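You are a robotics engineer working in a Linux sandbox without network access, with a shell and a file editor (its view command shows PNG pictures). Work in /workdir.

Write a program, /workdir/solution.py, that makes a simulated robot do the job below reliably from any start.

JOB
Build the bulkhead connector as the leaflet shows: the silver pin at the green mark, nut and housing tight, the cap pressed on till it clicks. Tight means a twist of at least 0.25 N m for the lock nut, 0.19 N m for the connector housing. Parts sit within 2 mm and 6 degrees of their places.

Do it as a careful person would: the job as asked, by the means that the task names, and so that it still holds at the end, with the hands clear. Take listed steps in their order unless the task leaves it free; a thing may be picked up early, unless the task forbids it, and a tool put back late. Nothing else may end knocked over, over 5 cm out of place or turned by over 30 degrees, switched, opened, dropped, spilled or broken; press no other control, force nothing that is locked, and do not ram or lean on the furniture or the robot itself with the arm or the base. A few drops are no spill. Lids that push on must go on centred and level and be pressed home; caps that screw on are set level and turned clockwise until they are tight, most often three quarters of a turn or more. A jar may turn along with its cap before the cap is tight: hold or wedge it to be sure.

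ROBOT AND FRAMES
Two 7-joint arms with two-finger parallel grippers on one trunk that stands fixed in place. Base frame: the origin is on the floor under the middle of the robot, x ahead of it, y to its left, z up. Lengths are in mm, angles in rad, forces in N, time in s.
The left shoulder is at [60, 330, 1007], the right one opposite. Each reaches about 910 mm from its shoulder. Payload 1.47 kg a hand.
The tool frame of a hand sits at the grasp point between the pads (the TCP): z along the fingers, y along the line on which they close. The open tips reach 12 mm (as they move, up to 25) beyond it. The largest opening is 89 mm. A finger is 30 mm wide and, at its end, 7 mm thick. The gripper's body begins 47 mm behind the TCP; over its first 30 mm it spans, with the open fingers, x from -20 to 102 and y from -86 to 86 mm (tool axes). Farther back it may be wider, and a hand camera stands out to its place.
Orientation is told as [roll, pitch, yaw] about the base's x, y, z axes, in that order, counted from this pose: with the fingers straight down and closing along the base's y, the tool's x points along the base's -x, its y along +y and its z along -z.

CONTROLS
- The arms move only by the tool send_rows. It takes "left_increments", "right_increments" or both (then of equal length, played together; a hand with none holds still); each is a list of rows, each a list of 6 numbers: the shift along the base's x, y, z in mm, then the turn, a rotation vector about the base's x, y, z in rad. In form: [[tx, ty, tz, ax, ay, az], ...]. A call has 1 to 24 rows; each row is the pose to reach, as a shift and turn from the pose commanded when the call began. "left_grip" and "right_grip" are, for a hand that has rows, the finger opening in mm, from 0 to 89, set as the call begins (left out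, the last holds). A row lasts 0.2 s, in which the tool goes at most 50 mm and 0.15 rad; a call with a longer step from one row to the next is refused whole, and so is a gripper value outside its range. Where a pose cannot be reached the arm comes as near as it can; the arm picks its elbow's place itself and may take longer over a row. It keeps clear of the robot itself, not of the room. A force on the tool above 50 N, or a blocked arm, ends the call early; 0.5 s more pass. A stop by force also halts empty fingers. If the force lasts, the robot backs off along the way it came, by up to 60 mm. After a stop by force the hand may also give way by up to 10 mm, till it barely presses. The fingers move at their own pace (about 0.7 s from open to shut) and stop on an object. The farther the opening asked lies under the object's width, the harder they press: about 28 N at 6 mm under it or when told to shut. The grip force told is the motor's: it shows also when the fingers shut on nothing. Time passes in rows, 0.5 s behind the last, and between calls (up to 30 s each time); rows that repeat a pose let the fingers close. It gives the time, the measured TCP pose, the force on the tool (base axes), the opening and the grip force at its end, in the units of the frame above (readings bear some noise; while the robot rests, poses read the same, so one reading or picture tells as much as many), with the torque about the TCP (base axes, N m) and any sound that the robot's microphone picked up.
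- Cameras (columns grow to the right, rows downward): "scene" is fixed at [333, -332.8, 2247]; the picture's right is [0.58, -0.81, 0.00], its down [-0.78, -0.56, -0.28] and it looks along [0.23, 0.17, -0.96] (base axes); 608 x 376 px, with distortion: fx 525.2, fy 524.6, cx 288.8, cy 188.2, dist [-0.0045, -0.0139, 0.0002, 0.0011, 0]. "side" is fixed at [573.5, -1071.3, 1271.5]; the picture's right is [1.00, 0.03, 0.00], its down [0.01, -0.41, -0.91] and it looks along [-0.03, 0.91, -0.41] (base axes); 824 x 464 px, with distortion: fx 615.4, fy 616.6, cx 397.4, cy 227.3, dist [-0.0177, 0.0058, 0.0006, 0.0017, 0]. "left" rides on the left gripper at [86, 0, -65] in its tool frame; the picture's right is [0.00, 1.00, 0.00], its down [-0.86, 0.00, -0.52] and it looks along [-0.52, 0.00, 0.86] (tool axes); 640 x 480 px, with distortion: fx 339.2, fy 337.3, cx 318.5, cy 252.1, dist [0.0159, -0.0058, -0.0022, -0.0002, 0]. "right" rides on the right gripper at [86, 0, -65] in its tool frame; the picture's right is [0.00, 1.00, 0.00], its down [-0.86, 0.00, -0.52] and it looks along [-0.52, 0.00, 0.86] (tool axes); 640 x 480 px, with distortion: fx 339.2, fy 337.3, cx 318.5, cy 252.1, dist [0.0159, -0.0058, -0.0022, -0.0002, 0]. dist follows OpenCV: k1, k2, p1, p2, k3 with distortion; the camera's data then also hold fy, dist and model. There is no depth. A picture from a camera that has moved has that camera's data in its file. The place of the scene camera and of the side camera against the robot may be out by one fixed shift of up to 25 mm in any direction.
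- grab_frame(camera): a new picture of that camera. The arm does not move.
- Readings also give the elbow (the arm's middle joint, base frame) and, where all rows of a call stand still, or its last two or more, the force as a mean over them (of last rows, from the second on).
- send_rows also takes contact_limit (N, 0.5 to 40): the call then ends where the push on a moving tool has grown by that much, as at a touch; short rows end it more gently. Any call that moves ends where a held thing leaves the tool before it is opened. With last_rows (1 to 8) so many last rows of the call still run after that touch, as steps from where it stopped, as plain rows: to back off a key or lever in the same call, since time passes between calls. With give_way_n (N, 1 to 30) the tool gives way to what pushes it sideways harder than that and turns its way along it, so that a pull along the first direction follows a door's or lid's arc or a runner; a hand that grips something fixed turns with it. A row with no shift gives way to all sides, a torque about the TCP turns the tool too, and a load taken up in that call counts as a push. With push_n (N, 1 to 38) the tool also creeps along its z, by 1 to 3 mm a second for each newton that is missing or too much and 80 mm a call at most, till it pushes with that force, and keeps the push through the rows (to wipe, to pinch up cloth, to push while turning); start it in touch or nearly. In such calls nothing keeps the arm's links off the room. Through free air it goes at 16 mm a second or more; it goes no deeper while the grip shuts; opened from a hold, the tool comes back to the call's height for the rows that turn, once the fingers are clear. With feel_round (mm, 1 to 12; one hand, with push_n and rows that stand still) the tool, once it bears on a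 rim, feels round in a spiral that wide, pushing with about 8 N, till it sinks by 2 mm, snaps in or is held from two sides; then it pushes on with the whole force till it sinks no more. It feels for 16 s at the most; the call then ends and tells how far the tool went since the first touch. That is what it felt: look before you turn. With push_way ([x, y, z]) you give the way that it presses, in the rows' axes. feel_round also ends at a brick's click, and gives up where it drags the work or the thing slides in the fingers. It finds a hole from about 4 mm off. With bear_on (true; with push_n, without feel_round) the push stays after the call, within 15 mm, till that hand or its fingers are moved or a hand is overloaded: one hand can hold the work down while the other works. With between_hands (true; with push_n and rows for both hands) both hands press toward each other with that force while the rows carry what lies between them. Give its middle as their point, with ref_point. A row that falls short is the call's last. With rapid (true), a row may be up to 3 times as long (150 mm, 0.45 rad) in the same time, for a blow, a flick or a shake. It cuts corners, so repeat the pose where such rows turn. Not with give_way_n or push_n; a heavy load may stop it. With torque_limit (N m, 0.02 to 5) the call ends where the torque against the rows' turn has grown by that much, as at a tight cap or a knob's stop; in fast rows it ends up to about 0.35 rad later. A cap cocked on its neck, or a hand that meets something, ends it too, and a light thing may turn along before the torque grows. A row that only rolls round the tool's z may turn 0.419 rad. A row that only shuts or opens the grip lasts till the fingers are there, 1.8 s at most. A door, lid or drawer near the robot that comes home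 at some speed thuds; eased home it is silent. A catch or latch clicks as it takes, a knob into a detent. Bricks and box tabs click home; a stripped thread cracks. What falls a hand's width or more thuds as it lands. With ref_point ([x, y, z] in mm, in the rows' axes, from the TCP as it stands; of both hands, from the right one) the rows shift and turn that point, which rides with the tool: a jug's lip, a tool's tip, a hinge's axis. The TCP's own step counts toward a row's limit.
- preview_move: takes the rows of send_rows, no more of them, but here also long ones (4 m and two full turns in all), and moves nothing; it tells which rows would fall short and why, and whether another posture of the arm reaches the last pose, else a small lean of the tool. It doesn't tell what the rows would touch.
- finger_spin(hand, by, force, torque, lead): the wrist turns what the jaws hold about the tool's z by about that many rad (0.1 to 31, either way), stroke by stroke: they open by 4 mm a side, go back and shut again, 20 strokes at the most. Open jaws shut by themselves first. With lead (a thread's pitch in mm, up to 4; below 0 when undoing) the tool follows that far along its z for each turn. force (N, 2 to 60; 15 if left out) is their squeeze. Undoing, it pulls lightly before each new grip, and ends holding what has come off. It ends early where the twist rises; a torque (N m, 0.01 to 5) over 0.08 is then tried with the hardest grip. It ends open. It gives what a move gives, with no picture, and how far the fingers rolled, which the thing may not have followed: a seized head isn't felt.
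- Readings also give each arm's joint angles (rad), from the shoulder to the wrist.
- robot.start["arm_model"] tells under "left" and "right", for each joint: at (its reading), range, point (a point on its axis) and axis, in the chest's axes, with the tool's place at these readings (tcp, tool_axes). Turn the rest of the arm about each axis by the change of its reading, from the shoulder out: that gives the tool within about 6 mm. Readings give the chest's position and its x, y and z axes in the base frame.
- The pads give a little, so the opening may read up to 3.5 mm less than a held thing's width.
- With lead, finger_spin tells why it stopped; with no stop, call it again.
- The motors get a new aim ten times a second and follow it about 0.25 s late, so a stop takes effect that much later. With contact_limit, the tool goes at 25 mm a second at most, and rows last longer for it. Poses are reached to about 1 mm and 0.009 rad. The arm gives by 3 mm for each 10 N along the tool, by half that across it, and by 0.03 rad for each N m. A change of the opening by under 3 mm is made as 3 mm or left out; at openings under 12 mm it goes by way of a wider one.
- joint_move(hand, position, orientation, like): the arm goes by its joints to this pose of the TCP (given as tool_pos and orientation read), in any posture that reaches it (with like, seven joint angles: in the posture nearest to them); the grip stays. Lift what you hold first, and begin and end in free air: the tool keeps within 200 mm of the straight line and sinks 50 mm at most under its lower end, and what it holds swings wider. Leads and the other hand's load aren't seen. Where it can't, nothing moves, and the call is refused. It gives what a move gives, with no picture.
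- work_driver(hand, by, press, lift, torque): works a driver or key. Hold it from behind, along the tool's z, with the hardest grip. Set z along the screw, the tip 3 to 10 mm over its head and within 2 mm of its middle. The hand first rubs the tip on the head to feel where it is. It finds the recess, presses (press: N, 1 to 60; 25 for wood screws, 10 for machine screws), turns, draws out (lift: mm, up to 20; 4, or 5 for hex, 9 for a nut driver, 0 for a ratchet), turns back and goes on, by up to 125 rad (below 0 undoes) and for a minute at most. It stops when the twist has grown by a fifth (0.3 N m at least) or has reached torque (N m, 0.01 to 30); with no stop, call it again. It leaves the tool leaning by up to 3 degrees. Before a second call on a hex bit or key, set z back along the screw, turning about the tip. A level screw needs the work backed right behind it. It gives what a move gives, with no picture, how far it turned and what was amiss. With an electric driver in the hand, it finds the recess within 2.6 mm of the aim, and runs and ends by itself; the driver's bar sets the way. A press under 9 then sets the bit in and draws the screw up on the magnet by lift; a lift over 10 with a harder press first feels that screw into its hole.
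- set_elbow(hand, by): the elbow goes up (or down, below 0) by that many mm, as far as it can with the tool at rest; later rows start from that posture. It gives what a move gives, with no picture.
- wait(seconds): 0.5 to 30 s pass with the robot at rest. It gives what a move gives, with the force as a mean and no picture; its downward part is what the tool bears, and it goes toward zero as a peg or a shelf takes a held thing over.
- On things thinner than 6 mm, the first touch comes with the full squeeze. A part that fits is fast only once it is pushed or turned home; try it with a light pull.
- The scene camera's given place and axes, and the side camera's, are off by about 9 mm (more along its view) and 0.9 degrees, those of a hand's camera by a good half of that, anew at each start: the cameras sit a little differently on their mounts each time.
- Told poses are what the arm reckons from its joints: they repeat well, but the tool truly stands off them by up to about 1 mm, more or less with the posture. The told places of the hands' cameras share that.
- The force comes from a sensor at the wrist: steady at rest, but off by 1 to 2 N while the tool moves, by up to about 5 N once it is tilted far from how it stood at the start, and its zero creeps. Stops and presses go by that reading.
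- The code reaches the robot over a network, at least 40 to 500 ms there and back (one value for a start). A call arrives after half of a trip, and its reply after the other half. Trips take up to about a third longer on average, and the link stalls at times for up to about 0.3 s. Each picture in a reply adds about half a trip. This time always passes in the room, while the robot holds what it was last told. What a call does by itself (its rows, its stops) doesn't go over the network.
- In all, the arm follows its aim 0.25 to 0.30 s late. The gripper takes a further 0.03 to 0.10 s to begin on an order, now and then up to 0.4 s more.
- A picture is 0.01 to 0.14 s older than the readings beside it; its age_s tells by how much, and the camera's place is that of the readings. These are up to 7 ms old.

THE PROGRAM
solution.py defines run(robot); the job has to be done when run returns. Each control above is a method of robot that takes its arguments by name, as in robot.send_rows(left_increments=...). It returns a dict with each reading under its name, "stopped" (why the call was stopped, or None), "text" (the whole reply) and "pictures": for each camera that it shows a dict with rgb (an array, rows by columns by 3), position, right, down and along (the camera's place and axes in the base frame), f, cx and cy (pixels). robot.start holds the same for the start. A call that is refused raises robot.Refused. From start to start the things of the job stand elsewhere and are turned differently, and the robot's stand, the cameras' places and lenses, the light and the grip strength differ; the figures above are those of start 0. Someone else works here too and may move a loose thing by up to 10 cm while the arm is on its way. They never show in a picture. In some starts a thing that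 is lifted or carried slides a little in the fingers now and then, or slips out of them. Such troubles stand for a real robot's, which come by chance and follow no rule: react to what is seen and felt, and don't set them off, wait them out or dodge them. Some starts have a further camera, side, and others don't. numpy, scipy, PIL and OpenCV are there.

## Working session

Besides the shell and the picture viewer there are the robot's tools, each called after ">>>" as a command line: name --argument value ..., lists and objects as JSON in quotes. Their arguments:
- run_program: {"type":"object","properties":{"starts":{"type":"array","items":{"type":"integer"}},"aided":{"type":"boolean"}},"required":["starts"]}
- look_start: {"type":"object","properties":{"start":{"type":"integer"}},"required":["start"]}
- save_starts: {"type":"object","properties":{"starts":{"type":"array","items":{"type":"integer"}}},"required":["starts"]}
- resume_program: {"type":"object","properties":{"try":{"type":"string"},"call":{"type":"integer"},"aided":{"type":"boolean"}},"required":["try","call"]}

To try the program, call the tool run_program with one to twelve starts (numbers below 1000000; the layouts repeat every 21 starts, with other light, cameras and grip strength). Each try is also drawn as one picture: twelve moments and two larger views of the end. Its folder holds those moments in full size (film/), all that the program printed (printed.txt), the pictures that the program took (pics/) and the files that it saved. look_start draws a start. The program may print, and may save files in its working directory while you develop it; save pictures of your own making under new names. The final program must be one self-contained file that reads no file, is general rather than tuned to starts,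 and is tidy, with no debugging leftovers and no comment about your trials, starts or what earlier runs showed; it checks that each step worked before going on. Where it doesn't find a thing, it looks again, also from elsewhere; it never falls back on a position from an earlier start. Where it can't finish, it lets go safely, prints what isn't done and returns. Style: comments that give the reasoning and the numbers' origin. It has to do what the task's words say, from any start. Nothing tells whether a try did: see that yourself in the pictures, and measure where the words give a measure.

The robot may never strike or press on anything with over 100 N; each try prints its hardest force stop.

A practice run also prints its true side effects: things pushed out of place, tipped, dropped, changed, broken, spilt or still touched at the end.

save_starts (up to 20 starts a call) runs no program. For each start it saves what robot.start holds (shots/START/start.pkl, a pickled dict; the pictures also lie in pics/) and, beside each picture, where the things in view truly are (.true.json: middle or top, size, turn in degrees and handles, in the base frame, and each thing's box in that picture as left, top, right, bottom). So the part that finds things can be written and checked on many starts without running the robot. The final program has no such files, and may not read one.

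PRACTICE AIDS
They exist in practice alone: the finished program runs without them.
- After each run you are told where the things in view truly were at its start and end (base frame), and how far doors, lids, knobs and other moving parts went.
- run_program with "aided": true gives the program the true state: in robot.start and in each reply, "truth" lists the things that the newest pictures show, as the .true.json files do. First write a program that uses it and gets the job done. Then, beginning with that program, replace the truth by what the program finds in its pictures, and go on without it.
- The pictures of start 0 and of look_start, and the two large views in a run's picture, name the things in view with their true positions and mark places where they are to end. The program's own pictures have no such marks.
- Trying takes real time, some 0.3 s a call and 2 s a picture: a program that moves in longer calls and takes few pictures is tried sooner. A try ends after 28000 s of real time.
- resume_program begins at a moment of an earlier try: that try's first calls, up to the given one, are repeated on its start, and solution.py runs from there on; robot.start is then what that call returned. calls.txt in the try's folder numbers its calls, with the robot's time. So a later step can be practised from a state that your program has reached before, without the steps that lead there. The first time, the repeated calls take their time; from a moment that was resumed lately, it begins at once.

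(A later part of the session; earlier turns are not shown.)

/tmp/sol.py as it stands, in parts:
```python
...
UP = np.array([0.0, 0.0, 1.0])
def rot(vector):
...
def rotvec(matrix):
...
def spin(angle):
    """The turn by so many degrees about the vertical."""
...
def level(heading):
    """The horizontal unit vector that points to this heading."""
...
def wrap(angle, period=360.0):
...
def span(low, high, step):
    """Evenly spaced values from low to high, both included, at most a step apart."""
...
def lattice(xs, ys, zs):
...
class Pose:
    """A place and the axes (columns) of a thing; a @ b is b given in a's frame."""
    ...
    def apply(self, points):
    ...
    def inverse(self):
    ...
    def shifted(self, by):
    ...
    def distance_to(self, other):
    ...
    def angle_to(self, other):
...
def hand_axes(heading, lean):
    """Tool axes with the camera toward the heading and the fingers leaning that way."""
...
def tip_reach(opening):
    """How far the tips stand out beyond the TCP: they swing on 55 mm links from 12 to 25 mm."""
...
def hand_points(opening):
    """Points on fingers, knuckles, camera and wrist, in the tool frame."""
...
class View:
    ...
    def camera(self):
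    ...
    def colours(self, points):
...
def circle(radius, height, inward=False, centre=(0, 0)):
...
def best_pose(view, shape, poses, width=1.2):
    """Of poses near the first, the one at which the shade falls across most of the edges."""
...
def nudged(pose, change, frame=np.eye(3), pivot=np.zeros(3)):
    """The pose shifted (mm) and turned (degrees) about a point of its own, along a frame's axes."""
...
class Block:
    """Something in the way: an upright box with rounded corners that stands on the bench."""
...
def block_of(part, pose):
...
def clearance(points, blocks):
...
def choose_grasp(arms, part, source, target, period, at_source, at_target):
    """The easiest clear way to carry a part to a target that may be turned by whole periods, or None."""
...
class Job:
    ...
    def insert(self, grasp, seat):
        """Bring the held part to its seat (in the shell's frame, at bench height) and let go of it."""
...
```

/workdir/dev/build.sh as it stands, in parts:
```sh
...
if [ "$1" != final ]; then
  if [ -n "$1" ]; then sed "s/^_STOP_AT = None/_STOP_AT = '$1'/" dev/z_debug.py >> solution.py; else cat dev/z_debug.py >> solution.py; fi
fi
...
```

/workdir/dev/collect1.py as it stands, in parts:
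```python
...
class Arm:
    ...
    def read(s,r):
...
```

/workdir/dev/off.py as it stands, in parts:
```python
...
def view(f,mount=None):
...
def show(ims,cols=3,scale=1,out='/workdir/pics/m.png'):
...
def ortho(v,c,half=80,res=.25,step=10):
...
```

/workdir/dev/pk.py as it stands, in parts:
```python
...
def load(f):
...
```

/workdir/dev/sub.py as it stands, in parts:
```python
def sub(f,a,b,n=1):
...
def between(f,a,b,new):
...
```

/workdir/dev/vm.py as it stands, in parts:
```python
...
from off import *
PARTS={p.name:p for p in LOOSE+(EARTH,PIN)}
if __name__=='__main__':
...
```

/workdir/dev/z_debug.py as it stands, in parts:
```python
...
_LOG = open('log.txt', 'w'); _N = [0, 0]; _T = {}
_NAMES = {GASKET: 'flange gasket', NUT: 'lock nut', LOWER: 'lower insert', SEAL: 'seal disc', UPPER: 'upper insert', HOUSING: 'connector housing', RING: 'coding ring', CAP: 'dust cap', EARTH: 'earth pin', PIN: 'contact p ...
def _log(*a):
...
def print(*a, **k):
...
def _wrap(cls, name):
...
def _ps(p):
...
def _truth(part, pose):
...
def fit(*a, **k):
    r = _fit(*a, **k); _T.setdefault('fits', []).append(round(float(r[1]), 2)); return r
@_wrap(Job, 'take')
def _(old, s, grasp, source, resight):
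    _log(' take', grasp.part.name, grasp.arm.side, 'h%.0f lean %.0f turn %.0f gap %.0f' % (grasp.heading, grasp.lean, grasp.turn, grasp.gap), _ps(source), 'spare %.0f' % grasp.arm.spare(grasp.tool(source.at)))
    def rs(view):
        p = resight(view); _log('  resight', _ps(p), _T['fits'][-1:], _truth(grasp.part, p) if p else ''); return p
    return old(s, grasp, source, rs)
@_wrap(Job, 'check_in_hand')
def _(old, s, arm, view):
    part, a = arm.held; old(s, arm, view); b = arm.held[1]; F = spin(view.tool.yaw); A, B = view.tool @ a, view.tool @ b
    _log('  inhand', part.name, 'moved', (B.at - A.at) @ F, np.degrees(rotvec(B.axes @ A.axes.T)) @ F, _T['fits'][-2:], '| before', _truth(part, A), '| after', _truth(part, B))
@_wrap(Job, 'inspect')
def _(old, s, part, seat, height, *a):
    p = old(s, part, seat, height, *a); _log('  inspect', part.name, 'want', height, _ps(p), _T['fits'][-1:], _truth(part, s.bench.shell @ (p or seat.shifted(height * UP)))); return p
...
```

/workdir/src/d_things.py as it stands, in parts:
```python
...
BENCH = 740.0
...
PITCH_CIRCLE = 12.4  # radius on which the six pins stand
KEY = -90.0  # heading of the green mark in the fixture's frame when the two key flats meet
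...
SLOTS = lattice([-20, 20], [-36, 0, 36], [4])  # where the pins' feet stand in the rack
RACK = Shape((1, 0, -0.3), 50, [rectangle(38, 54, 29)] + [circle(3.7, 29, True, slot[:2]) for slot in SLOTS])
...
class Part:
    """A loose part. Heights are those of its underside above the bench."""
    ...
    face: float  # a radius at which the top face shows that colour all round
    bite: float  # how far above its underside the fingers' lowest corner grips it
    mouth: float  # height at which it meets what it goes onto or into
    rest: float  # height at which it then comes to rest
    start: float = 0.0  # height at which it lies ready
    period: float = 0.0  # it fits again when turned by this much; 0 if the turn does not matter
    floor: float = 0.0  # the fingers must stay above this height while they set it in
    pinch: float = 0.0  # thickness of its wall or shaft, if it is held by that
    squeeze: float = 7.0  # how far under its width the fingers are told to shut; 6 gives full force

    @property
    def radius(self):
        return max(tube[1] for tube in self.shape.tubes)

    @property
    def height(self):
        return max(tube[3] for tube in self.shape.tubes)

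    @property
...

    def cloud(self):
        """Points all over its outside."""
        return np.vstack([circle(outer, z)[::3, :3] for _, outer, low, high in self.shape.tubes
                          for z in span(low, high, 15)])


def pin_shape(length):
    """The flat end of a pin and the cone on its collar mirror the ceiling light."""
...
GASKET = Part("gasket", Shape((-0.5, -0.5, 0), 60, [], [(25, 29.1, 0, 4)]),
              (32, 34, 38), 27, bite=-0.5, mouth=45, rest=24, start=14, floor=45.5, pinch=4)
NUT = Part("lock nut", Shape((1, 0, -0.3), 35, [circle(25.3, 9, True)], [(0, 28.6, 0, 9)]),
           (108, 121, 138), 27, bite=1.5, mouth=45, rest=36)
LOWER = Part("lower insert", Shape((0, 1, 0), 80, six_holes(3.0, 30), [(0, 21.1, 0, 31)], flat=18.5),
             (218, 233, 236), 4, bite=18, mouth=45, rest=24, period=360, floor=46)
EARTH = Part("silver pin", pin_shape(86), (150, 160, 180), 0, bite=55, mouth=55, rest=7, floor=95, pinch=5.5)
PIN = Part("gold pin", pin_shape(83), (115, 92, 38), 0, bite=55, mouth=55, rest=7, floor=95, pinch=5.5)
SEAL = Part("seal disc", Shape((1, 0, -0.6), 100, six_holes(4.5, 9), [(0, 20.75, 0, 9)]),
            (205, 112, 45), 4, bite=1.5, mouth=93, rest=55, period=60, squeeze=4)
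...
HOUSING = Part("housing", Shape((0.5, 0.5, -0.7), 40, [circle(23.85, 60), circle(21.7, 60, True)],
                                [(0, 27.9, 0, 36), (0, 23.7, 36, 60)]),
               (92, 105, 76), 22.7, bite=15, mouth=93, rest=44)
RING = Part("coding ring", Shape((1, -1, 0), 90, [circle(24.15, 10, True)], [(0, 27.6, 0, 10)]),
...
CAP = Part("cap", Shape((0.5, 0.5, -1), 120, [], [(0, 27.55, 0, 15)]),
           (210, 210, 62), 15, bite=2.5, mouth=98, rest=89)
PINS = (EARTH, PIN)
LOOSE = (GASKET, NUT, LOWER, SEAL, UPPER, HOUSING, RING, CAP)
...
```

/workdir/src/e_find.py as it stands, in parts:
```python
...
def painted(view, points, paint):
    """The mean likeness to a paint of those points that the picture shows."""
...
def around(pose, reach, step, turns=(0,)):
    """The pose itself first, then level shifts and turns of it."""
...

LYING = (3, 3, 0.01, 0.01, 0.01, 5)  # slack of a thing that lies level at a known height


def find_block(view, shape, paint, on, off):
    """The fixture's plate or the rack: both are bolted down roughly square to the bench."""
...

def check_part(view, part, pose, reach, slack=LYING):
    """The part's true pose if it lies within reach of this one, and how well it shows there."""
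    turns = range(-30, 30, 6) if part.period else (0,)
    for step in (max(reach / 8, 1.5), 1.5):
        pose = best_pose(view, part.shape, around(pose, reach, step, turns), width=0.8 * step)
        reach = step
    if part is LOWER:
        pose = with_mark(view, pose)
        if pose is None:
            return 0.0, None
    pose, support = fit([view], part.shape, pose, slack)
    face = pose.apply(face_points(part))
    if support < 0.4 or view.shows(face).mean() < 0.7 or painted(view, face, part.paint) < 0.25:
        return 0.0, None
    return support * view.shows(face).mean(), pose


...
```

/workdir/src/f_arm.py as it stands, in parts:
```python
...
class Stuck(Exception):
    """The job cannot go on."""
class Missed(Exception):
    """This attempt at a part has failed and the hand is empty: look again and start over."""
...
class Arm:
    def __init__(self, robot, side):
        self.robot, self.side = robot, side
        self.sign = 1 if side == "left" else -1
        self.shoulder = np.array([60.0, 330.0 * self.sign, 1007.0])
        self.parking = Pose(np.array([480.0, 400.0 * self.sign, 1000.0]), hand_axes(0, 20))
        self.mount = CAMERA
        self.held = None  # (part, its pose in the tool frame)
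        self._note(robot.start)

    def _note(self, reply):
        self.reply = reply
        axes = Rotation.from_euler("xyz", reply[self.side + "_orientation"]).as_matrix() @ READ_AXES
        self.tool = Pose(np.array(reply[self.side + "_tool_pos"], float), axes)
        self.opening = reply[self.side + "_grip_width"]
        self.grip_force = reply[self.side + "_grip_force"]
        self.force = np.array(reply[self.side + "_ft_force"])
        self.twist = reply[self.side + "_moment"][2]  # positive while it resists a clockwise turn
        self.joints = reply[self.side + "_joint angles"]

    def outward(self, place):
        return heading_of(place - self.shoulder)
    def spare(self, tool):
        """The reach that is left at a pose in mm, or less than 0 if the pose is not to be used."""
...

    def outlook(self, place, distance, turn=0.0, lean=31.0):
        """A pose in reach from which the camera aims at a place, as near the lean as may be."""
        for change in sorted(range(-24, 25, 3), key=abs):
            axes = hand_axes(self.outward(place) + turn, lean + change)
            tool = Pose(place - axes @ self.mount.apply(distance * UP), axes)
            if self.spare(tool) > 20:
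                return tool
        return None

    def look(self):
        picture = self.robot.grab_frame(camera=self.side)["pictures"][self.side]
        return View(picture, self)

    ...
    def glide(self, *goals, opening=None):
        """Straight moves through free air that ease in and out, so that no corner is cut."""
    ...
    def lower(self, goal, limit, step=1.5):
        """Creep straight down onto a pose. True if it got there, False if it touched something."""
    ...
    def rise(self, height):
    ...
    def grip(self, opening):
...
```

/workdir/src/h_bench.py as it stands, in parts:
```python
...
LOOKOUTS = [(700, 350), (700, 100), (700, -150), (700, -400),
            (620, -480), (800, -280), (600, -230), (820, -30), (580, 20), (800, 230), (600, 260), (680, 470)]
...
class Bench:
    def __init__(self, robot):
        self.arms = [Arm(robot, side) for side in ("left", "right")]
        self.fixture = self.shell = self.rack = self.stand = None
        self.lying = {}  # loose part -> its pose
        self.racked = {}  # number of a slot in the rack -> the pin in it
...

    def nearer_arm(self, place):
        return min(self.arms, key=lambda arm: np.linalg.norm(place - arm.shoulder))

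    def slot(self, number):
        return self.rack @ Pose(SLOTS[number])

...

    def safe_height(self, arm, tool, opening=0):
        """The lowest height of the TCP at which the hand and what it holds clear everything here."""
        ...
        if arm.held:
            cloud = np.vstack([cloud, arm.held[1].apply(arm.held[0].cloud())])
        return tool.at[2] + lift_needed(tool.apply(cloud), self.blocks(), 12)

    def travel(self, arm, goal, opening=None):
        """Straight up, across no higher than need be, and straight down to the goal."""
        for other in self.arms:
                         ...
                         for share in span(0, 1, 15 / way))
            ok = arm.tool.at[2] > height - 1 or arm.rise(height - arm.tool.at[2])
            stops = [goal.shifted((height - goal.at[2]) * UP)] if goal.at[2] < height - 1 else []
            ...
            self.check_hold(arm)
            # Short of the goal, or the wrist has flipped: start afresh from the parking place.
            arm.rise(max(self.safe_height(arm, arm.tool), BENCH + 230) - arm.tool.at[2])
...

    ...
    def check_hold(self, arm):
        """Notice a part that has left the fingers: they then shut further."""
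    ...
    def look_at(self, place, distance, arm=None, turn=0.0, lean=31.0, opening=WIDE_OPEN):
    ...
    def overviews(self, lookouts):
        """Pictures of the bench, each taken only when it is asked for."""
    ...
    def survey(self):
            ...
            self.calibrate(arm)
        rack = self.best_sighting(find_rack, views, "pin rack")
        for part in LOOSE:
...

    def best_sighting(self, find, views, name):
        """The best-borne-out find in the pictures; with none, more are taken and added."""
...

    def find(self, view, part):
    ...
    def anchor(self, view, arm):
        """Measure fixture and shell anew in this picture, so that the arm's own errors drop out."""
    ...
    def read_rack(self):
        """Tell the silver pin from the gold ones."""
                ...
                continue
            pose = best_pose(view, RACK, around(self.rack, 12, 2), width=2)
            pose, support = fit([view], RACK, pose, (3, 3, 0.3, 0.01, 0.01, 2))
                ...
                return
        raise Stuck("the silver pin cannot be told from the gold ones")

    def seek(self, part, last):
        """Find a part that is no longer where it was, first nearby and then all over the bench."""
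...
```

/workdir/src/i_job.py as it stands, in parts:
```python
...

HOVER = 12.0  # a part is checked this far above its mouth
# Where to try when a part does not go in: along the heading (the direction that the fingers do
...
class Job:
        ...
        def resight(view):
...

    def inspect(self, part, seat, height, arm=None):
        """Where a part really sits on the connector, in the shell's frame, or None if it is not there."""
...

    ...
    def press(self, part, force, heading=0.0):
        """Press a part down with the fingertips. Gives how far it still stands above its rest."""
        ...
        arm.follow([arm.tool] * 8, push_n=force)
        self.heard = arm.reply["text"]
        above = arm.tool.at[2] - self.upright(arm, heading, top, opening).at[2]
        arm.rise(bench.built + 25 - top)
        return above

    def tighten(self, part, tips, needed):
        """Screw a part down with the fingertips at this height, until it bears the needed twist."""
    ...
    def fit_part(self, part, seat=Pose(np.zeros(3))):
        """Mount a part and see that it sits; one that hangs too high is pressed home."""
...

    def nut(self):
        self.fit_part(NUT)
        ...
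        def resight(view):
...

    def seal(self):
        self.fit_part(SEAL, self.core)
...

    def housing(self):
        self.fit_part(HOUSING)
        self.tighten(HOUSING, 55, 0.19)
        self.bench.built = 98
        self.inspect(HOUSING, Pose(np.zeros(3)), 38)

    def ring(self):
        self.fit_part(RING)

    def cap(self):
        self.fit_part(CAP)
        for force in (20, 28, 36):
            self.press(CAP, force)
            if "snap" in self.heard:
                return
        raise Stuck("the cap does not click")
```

View /workdir/pics/m.png

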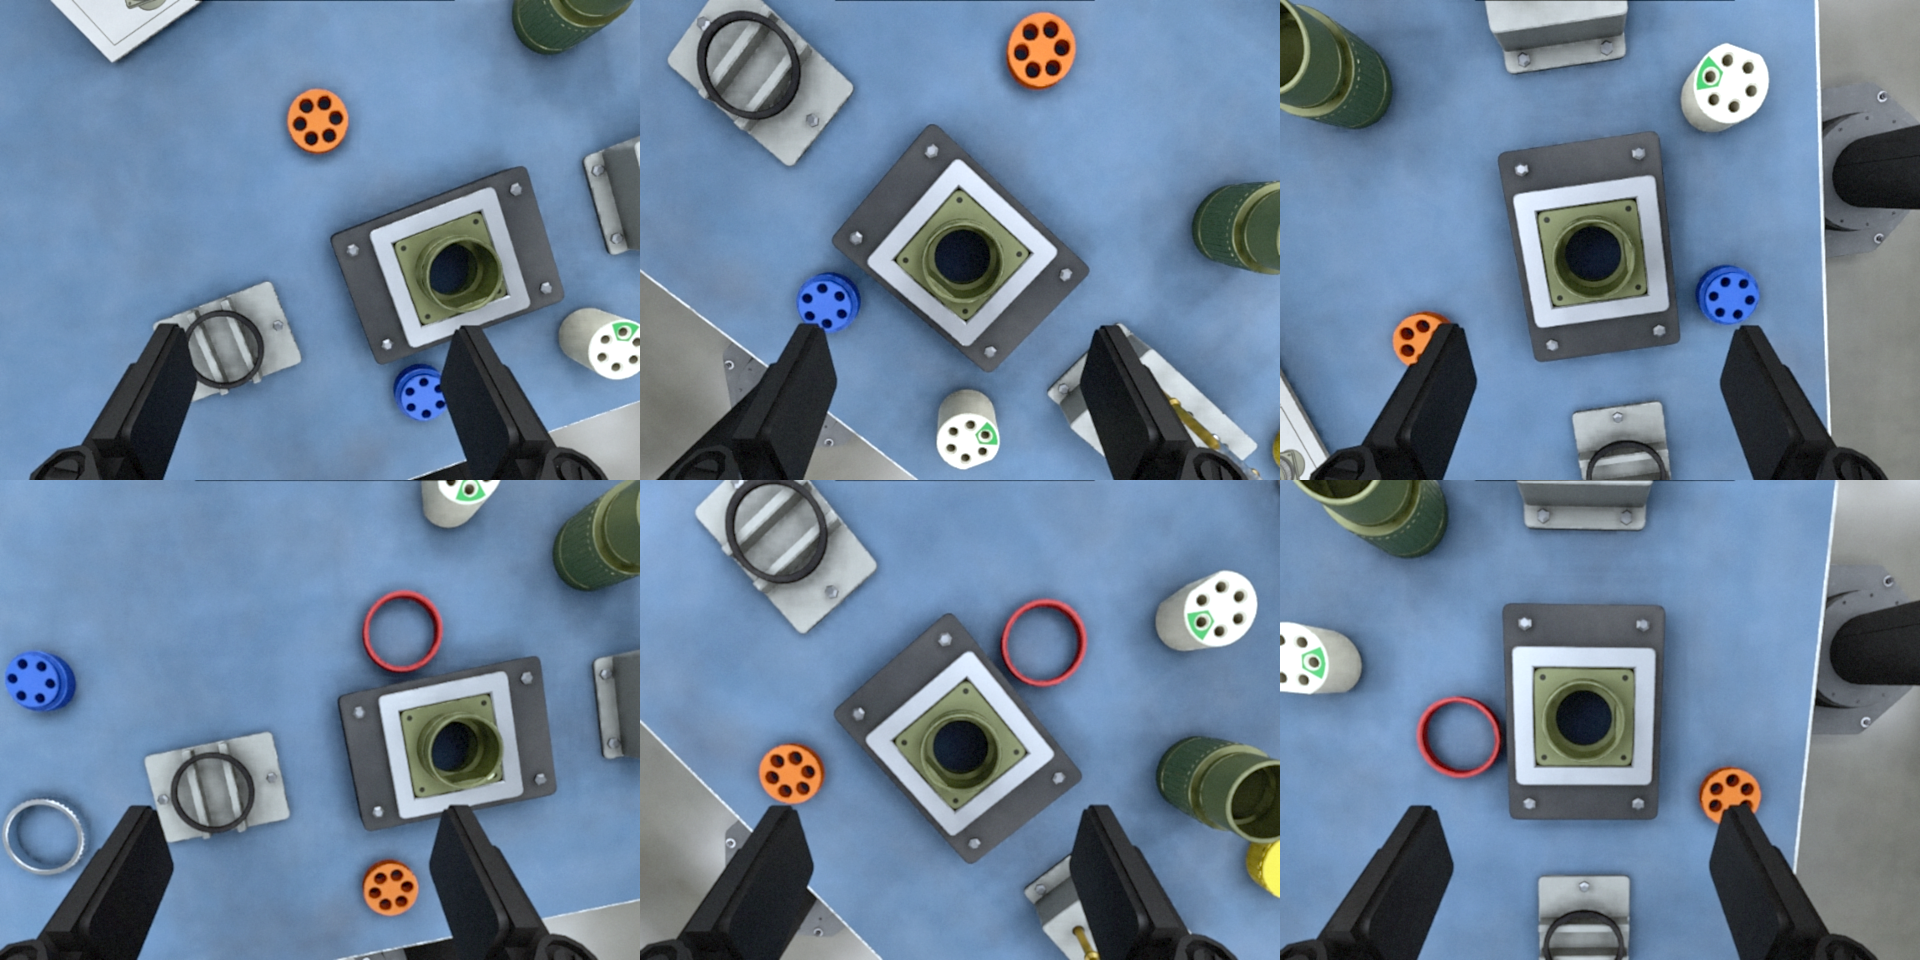

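```bash
cd /workdir; cat > /tmp/t.py <<'EOF'
import sys; sys.path.insert(0,'/workdir/dev')
from vm import *
r='024_start5'
v2=view(glob.glob(f'runs/{r}/v016*')[0]); fx=Pose(*v2.r['bench']['fixture'])
vs=[view(glob.glob(f'runs/{r}/v00{n}*')[0],Pose(*v2.r['mount'])) for n in (5,6,7,8,9)]
print(v2.side,vs[0].side)
bolts=lattice([-38,38],[-58,58],[0])
for h in range(2,24,2):
    ims=[ortho(v,fx.at+h*UP,80,.5,1000).astype(float) for v in vs]
    g=np.arange(-80,80.01,.5); X,Y=np.meshgrid(-g,-g,indexing='ij')
    m=(np.abs(np.abs(X)-38)<7)&(np.abs(np.abs(Y)-58)<7)
    print(h,np.median(np.std(ims,0)[m]).round(2),np.mean(np.std(ims,0)[m]).round(2))
show([ortho(v,fx.at+12*UP,80,.25,10) for v in vs[:3]],3)
EOF
python /tmp/t.py
```

```text
left left
2 38.61 36.02
4 37.54 34.94
6 35.41 33.4
8 31.82 30.75
10 27.02 27.87
12 23.65 26.17
14 19.72 23.91
16 14.26 20.34
18 11.51 16.12
20 8.49 12.43
22 6.09 11.99
```

View /workdir/pics/m.png

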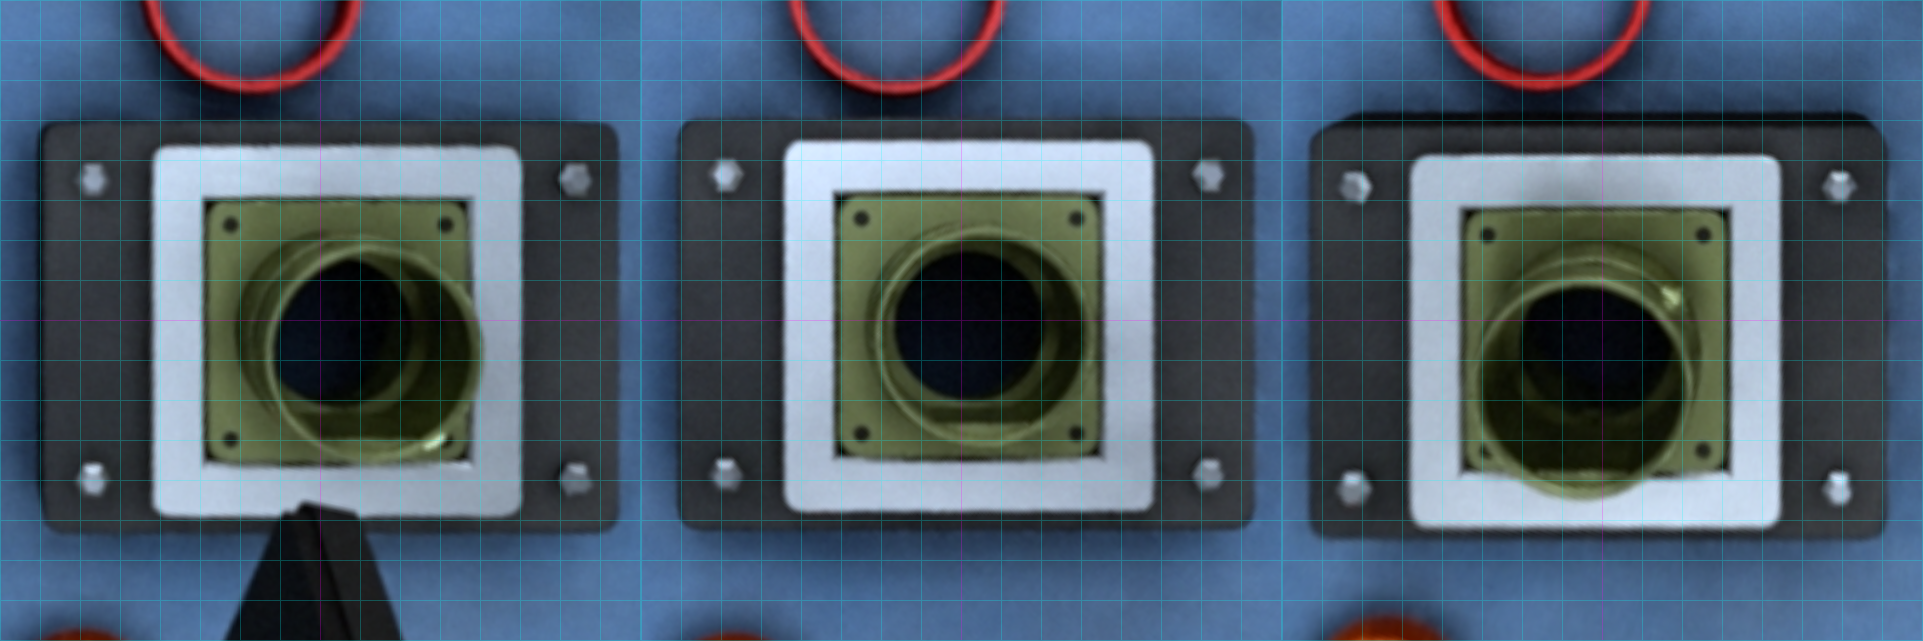

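```bash
cd /workdir; cat > /tmp/e1.py <<'EOF'
import sys; sys.path.insert(0,'dev')
from sub import *
# ---- things
sub('d_things.py','''    squeeze: float = 7.0  # how far under its width the fingers are told to shut; 6 gives full force
''','''    squeeze: float = 7.0  # how far under its width the fingers are told to shut; 6 gives full force
    waists: tuple = ()  # where along its axis it can be gripped if it has fallen over
''')
sub('d_things.py','''    def cloud(self):
        """Points all over its outside."""
        return np.vstack([circle(outer, z)[::3, :3] for _, outer, low, high in self.shape.tubes
                          for z in span(low, high, 15)])
''','''    @functools.cached_property
    def cloud(self):
        """Points all over its outside."""
        return np.vstack([circle(outer, z)[::3, :3] for _, outer, low, high in self.shape.tubes
                          for z in span(low, high, 15)])

    def middle(self, pose):
        return pose.apply(self.height / 2 * UP)
''')
between('d_things.py','EARTH = Part(','SEAL = Part(','''EARTH = Part("silver pin", pin_shape(86), (150, 160, 180), 0, bite=55, mouth=55, rest=7, floor=95, pinch=5.5,
             waists=(72, 24))
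GOLD = [replace(EARTH, name="gold pin", shape=pin_shape(83), paint=(115, 92, 38)) for _ in range(5)]
''')
sub('d_things.py',"PINS = (EARTH, PIN)","PINS = (EARTH, *GOLD)")
sub('d_things.py',"period=360, floor=46)","period=360, floor=46, waists=(16, 23))")
sub('d_things.py',"bite=15, mouth=93, rest=44)","bite=15, mouth=93, rest=44, waists=(20, 30))")
sub('d_things.py',"bite=-0.5, mouth=45","bite=0.3, mouth=45")
sub('e_find.py',"    pose, support = fit([view], part.shape, pose, slack)\n","    pose, support = fit([view], part.shape, pose, (3, 3, 0.01, 0.01, 0.01, 5 if part.period else 0.01))\n")
sub('e_find.py',"def check_part(view, part, pose, reach, slack=LYING):","def check_part(view, part, pose, reach):")
sub('e_find.py',"LYING = (3, 3, 0.01, 0.01, 0.01, 5)  # slack of a thing that lies level at a known height\n\n\n","")
# ---- arm
sub('f_arm.py',"        self._note(robot.start)\n","        self.heard = set()\n        self._note(robot.start)\n")
sub('f_arm.py',"""        self.joints = reply[self.side + "_joint angles"]
""","""        self.joints = reply[self.side + "_joint angles"]
        self.heard |= {sound for sound in ("snap", "crack") if sound in reply["text"]}
""")
between('f_arm.py','    def outlook(','    def look(','''    def outlook(self, place, distance, turn=0.0, lean=31.0):
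        """A pose in reach from which the camera aims at a place, as near the turn and lean as may be."""
        for share, change in itertools.product((1, 0.75, 0.5), sorted(range(-24, 25, 3), key=abs)):
            axes = hand_axes(self.outward(place) + share * turn, lean + change)
            tool = Pose(place - axes @ self.mount.apply(distance * UP), axes)
            if self.spare(tool) > 20:
                return tool
        return None

''')
# ---- bench
between('h_bench.py','        self.lying = {}','    def nearer_arm','''        self.lying = {}  # part that is not yet mounted -> its pose
        self.built = 45.0  # height of the connector so far

''')
between('h_bench.py','    def slot(','    def safe_height','''    def blocks(self, but=None, connector=True):
        """Everything in the way, but for one part and, if so wished, the connector."""
        if self.stand is None:  # nothing is known yet: stay above the tallest thing, a pin in the rack
            return [Block(Pose(np.zeros(3)), (2000, 2000), 0, BENCH + 90)]
        blocks = [Block(self.fixture, (44, 64), 6, BENCH + 24),
                  Block(self.rack, (35, 63), 3, BENCH + 8), Block(self.rack, (35, 51), 3, BENCH + 29),
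                  Block(self.stand, (34, 48), 3, BENCH + 8), Block(self.stand, (34, 17), 3, BENCH + 14)]
        blocks += [Block(self.fixture, (0, 0), 29, BENCH + self.built)] * connector
        return blocks + [block_of(part, pose) for part, pose in self.lying.items() if part is not but]

''')
sub('h_bench.py',"arm.held[0].cloud()","arm.held[0].cloud",2)
between('h_bench.py','            ok = arm.tool.at[2] > height - 1','            # Short of the goal','''            risen = arm.tool.at[2] > height - 1 or arm.rise(height - arm.tool.at[2])
            stops = [goal.shifted((height - goal.at[2]) * UP)] if goal.at[2] < height - 1 else []
            arrived = risen and arm.glide(*stops, goal, opening=opening) and arm.joints[5] > 0.05
            self.check_hold(arm)
            if arrived:
                return
''')
between('h_bench.py','        rack = self.best_sighting','    def best_sighting','''        self.rack = self.best_sighting(find_rack, views, "pin rack")
        for part in LOOSE:
            self.lying[part] = self.best_sighting(lambda view: self.find(view, part), views, part.name)
        self.read_rack()
        self.stand = Pose(self.lying[GASKET].at, self.fixture.axes)

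''')
between('h_bench.py','            pose = best_pose(view, RACK, around','        raise Stuck("the silver pin cannot','''            rack = best_pose(view, RACK, around(Pose(np.r_[self.rack.at[:2], BENCH], spin(self.rack.yaw)), 12, 2), 2)
            rack, support = fit([view], RACK, rack, (3, 3, 0.3, 0.01, 0.01, 2))
            shaft = lattice([0], [0], span(30, 75, 2))
            gold = np.array([painted(view, rack.apply(slot + shaft), GOLD[0].paint) for slot in SLOTS])
            least, second = np.sort(gold)[:2]
            if support > 0.5 and least < 0.5 * second and second > 0.2:
                self.rack, self.lying[EARTH] = rack, Pose(rack.apply(SLOTS[np.argmin(gold)]))
                others = sorted(rack.apply(np.delete(SLOTS, np.argmin(gold), 0)),
                                key=lambda place: np.linalg.norm(place - self.fixture.at))
                self.lying.update(zip(GOLD, map(Pose, others)))
                return
''')
between('h_bench.py','    def seek(',None,'''    def resight(self, part, view):
        """Where a part is in a last picture from just above, or None if it has been moved."""
        last = self.lying[part]
        if part in PINS:  # it stands where its hole is
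            rack, support = fit([view], RACK, self.rack, (2, 2, 0.3, 0.01, 0.01, 1))
            return Pose((rack @ self.rack.inverse() @ last).at, last.axes) if support > 0.4 else last
        pose = check_part(view, part, last, 8)[1]
        if pose is None or pose.distance_to(last) > 6:
            return None
        turn = wrap(pose.yaw - last.yaw, part.period or 360)
        return Pose(pose.at, spin(turn) @ last.axes) if abs(turn) < 10 else None

    def seek(self, part, last):
        """Find a part that is no longer where it was, first nearby and then all over the bench."""
        self.lying.pop(part, None)
        for view in self.overviews([np.clip(last[:2], (600, -520), (820, 480))] + LOOKOUTS):
            pose = self.find(view, part)[1]
            if pose:
                self.lying[part] = pose
                return
        raise Stuck(f"the {part.name} is lost")
''')
# ---- job
between('i_job.py','HOVER = 12.0','    def inspect(','''HOVER = 12.0  # a part is checked this far above the connector
# Where to try when a part does not go in: along the heading (the direction that the fingers do
# not centre), across it, and turned (degrees).
NUDGES = [(0, 0, 0), (1, 0, 0), (-1, 0, 0), (0, 0, 3), (0, 0, -3), (0, 0.9, 0), (0, -0.9, 0), (2, 0, 0), (-2, 0, 0)]
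# A pin that has swung in the fingers misses by much more. Only on the rack is there room to feel that far.
RACK_NUDGES = [(along, 0, 0) for along in sorted(span(-12.5, 12.5, 2.5), key=abs)]


class Job:
    def __init__(self, robot):
        self.bench = Bench(robot)
        self.core = Pose(np.zeros(3), spin(KEY))  # the lower insert's axis and green mark in the shell's frame

    # Taking and setting down

    def take(self, grasp):
        arm, part, bench = grasp.arm, grasp.part, self.bench
        source = bench.lying[part]
        over = (source.apply(part.cloud)[:, 2].max()
                - (source @ grasp.hold).apply(hand_points(grasp.opening))[:, 2].min())
        bench.travel(arm, (source @ grasp.hold).shifted((over + 22) * UP), grasp.opening)
        pose = bench.resight(part, arm.look())
        if pose is None:
            raise Missed(f"the {part.name} is not where it was")
        goal = pose @ grasp.hold
        arm.glide(goal.shifted((over + 6) * UP))
        if not arm.lower(goal, 5, step=1 if part is GASKET else 2.5) and arm.tool.distance_to(goal) > 3:
            arm.rise(over + 22)
            raise Missed(f"the fingers touched something on their way to the {part.name}")
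        arm.grip(part.width - part.squeeze)
        if abs(arm.opening - part.width + 1) > (2.5 if part.pinch else 4):
            arm.grip(grasp.opening)
            arm.rise(over + 22)
            raise Missed(f"the fingers did not close on the {part.name}")
        held = arm.tool.inverse() @ pose
        held.at[1] = grasp.hold.inverse().at[1]  # the fingers have pushed it into their middle
        arm.held = part, held
        del bench.lying[part]
        return pose

    def check_in_hand(self, arm, view):
        """Measure how the part sits in the fingers now; it may have slid between the pads."""
        part, held = arm.held
        if part in PINS:  # the camera sees a pin nearly end on, and it mirrors what is around it
            return
        # The soft seal is an oval while it is held.
        squash = Pose(np.zeros(3), np.diag([1, min((arm.opening + 0.8) / part.width, 1) if part is SEAL else 1, 1]))
        believed, frame = view.tool @ squash @ held, spin(view.tool.yaw)
        pivot = held.inverse().apply([0, 0, tip_reach(part.width) - 4])
        loose = 4 if part is GASKET else 0.3  # held by its wall, it can sag and swing
        slack = (2, 0.2, 2, loose, 1.5, 2 if part.period else loose)
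        slides = [nudged(believed, np.array([x, 0, z, 0, pitch, 0]), frame, pivot)
                  for x, z, pitch in lattice(span(-9, 9, 1.5), span(-10, 5, 1.5), span(-12, 12, 4))]
        slid = best_pose(view, part.shape, [believed] + slides, width=0.9)
        (pose, support), (other, more) = (fit([view], part.shape, start, slack, frame, pivot, reaches=(3, 2, 1.5))
                                          for start in (believed, slid))
        if more > support + 0.08:
            pose, support = other, more
        seen = view.tool.inverse() @ pose
        seen = Pose(seen.at, rot(rotvec(seen.axes)))
        # One picture is good to about 3 mm in depth and 4 degrees; within that the grip is the better guide.
        if support > 0.3 and (part is GASKET or seen.distance_to(held) > 3.5 or seen.angle_to(held) > 4.5):
            arm.held = part, seen

    def feel_in(self, arm, goal, within, nudges):
        """Lower the held part onto a pose, trying beside it if it stops more than so far above."""
        part, held = arm.held
        for along, across, turn in nudges:
            if turn and not part.period:
                continue
            tool = Pose(goal.at + spin(arm.tool.yaw) @ [along, across, 0], spin(turn) @ goal.axes) @ held.inverse()
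            arm.rise(3 * bool(along or across or turn))
            arm.glide(Pose(np.r_[tool.at[:2], arm.tool.at[2]], tool.axes))
            arm.lower(tool, 6)
            self.bench.check_hold(arm)
            if arm.tool.at[2] < tool.at[2] + within:
                arm.grip(part.width + 10)
                arm.held = None
                return True
        return False

    def insert(self, arm, seat):
        """Bring the held part to its seat (in the shell's frame, at bench height). True if it went in."""
        part, bench = arm.held[0], self.bench

        def hovering():
            return (bench.shell @ seat).shifted((bench.built + HOVER) * UP) @ arm.held[1].inverse()

        for _ in range(2):
            bench.travel(arm, hovering())
            for _ in range(3):
                view = arm.look()
                self.check_in_hand(arm, view)
                bench.anchor(view, arm)
                if arm.tool.distance_to(hovering()) < 3 and arm.tool.angle_to(hovering()) < 2.5:
                    break
                bench.travel(arm, hovering())
            fingers = arm.held[1].inverse().apply(hand_points(round(arm.opening)))[:, 2].min()
            low = max(part.rest - 1.5, part.floor - fingers)
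            if self.feel_in(arm, (bench.shell @ seat).shifted(low * UP), 3 if part in PINS else 4, NUDGES):
                bench.built = max(bench.built, part.rest + part.height)
                return True
        return False

    def set_down(self, arm, pose):
        """Put the held part down on the mat, or stand a pin in the rack."""
        part, bench = arm.held[0], self.bench
        racked = part in PINS and pose.tilt < 45
        bench.travel(arm, pose.shifted((45 if racked else 20) * UP) @ arm.held[1].inverse())
        self.check_in_hand(arm, arm.look())
        if not (self.feel_in(arm, pose.shifted(9 * UP), 4, RACK_NUDGES) if racked
                else self.feel_in(arm, pose.shifted(-2 * UP), 16, NUDGES[:1])):
            raise Stuck(f"the {part.name} cannot be put down")
        bench.lying[part] = pose

    def plan(self, part, seat):
        """A grasp for the way to the connector, or else one to a free spot from where there is one."""
        bench, source = self.bench, self.bench.lying[part]
        blocks = bench.blocks(but=part)
        goal = (bench.shell @ seat).shifted(max(part.rest, part.floor - part.bite) * UP)

        def way_home(start):
            return choose_grasp(bench.arms, part, start, goal, part.period, blocks, bench.blocks(part, False))

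        grasp = way_home(source)
        if grasp:
            return grasp, True
        spots = [spot for spot in lattice(span(560, 720, 20), span(-400, 400, 25), [BENCH])
                 if clearance(spot[None], blocks) > part.radius + 22]
        for spot in sorted(spots, key=lambda spot: np.linalg.norm(spot - source.at) + 2 * spot[0])[:25]:
            grasp = choose_grasp(bench.arms, part, source, Pose(spot), 0, blocks, blocks)
            if grasp and way_home(grasp.target):
                return grasp, False
        raise Stuck(f"there is no clear way to take the {part.name}")

    def mount(self, part, seat):
        """Fetch a part and put it on the connector. Gives the arm that did it."""
        bench = self.bench
        for _ in range(10):
            grasp, home = self.plan(part, seat)
            try:
                source = self.take(grasp)
                if not home:
                    self.set_down(grasp.arm, grasp.target)
                elif self.insert(grasp.arm, Pose(seat.at, bench.shell.axes.T @ grasp.target.axes)):
                    return grasp.arm
                else:
                    print(f"the {part.name} does not go in; taking it afresh")
                    self.set_down(grasp.arm, source)
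            except Missed as trouble:
                print(f"{trouble}; looking again")
                bench.seek(part, grasp.arm.tool.at)
        raise Stuck(f"the {part.name} could not be fitted")

''')
sub('i_job.py','''        self.heard = arm.reply["text"]
''','')
sub('i_job.py',"        arm.rise(bench.built + 25 - top)\n","        arm.rise(bench.built + 20 - top + 0.7 * force)  # the arm's aim has sunk by 0.7 mm a newton\n")
between('i_job.py','    def nut(','    def seal(','''    def screw_on(self, part, tips, needed, home):
        """Set a threaded part on, tighten it, and see that it has run all the way down."""
        self.fit_part(part)
        self.tighten(part, tips, needed)
        self.bench.built = max(self.bench.built - (part.rest - home), home + part.height, 45)
        pose = self.inspect(part, Pose(np.zeros(3)), home)
        if pose and pose.at[2] > home + 3:
            raise Stuck(f"the {part.name} has jammed on its thread")

    def nut(self):
        self.screw_on(NUT, 30.2, 0.25, 28)

    def lower_insert(self):
        pose = self.fit_part(LOWER, self.core)
        self.core = Pose(np.r_[pose.at[:2], 0], spin(pose.yaw))

    def hole(self, number):
        """A hole of the lower insert in the shell's frame; number 0 is at the green mark."""
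        return self.core @ Pose(PITCH_CIRCLE * level(60 * number), spin(60 * number))

    def read_holes(self, arm):
        """What stands in each hole, seen from above. An empty hole is black."""
        bench = self.bench
        view = bench.look_at(bench.shell.at + EARTH.mouth * UP, 150, arm, lean=28)
        bench.anchor(view, arm)
        found = []
        for number in range(6):
            disc = (bench.shell @ self.hole(number)).apply(circle(1.5, EARTH.mouth)[:, :3])
            gold = painted(view, disc, GOLD[0].paint) > 0.35
            found.append("gold pin" if gold else "silver pin" if np.median(view.colours(disc)) > 65 else None)
        return found

    def pins(self):
        found = [None] * 6
        for pin in PINS:
            # The holes nearest the robot come first, where they hide least from the camera.
            number = next(number for number in (0, 5, 4, 3, 1, 2) if not found[number])
            before, found = found, self.read_holes(self.mount(pin, self.hole(number)))
            if sum(map(bool, found)) != sum(map(bool, before)) + 1 or found[0] != EARTH.name:
                raise Stuck(f"a {pin.name} is not in its hole")

''')
between('i_job.py','    def housing(','    def ring(','''    def housing(self):
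        self.screw_on(HOUSING, 55, 0.19, 38)

''')
between('i_job.py','    def cap(',None,'''    def cap(self):
        for arm in self.bench.arms:
            arm.heard.clear()
        self.fit_part(CAP)
        for force in (20, 28, 36):
            self.press(CAP, force)
            if any("snap" in arm.heard for arm in self.bench.arms):
                return
        raise Stuck("the cap does not click")
''')
s=open('dev/z_debug.py').read()
s=s.replace("EARTH: 'earth pin', PIN: 'contact pin'}","EARTH: 'earth pin', **{p: 'contact pin' for p in GOLD}}")
i=s.index("@_wrap(Job, 'take')"); j=s.index("@_wrap(Job, 'check_in_hand')")
s=s[:i]+'''@_wrap(Job, 'take')
def _(old, s, grasp):
    src = s.bench.lying[grasp.part]; t = src @ grasp.hold; u = grasp.target @ grasp.hold; ln = lambda t: np.degrees(np.arcsin(t.axes[2, 0]))
    _log(' take', grasp.part.name, grasp.arm.side, 'h%.0f lean %.0f -> h%.0f lean %.0f gap %.0f' % (t.yaw, ln(t), u.yaw, ln(u), grasp.gap), _ps(src), 'to', grasp.target.at, 'spare %.0f %.0f' % (grasp.arm.spare(t), grasp.arm.spare(u)))
    return old(s, grasp)
@_wrap(Bench, 'resight')
def _(old, s, part, view):
    p = old(s, part, view); _log('  resight', _ps(p), _T['fits'][-1:], _truth(part, p) if p else ''); return p
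@_wrap(Job, 'read_holes')
def _(old, s, arm):
    r = old(s, arm); _log('  holes', r); return r
'''+s[j:]
open('dev/z_debug.py','w').write(s)
s=open('dev/vm.py').read().replace("LOOSE+(EARTH,PIN)","LOOSE+PINS"); open('dev/vm.py','w').write(s)
EOF
python /tmp/e1.py; dev/build.sh; python - <<'EOF'
import pickle
s=pickle.load(open('/workdir/shots/0/start.pkl','rb')); print(s.keys()); print(s.get('text','')[:300])
EOF
```

```text
1436 solution.py
dict_keys(['stopped', 'text', 'time', 'left_tool_pos', 'left_orientation', 'left_ft_force', 'left_moment', 'left_grip_width', 'left_grip_force', 'left_joint angles', 'left_elbow', 'right_tool_pos', 'right_orientation', 'right_ft_force', 'right_moment', 'right_grip_width', 'right_grip_force', 'right_joint angles', 'right_elbow', 'chest position', 'chest axes', 'pictures', 'arm_model'])
time: 0.0
left_tool_pos: [432.2, 165.4, 1018.6]
left_orientation: [0.0, 0.0, 0.0]
left_ft_force: [0.0, 0.0, 0.0]
left_moment: [0.0, 0.0, 0.0]
left_grip_width: 88.8
left_grip_force: 0.1
left_joint angles: [0.688, -0.246, -0.244, 2.142, -0.063, 1.239, -2.67]
left_elbow: [51.0, 353.9, 1304.2]
right_too
```

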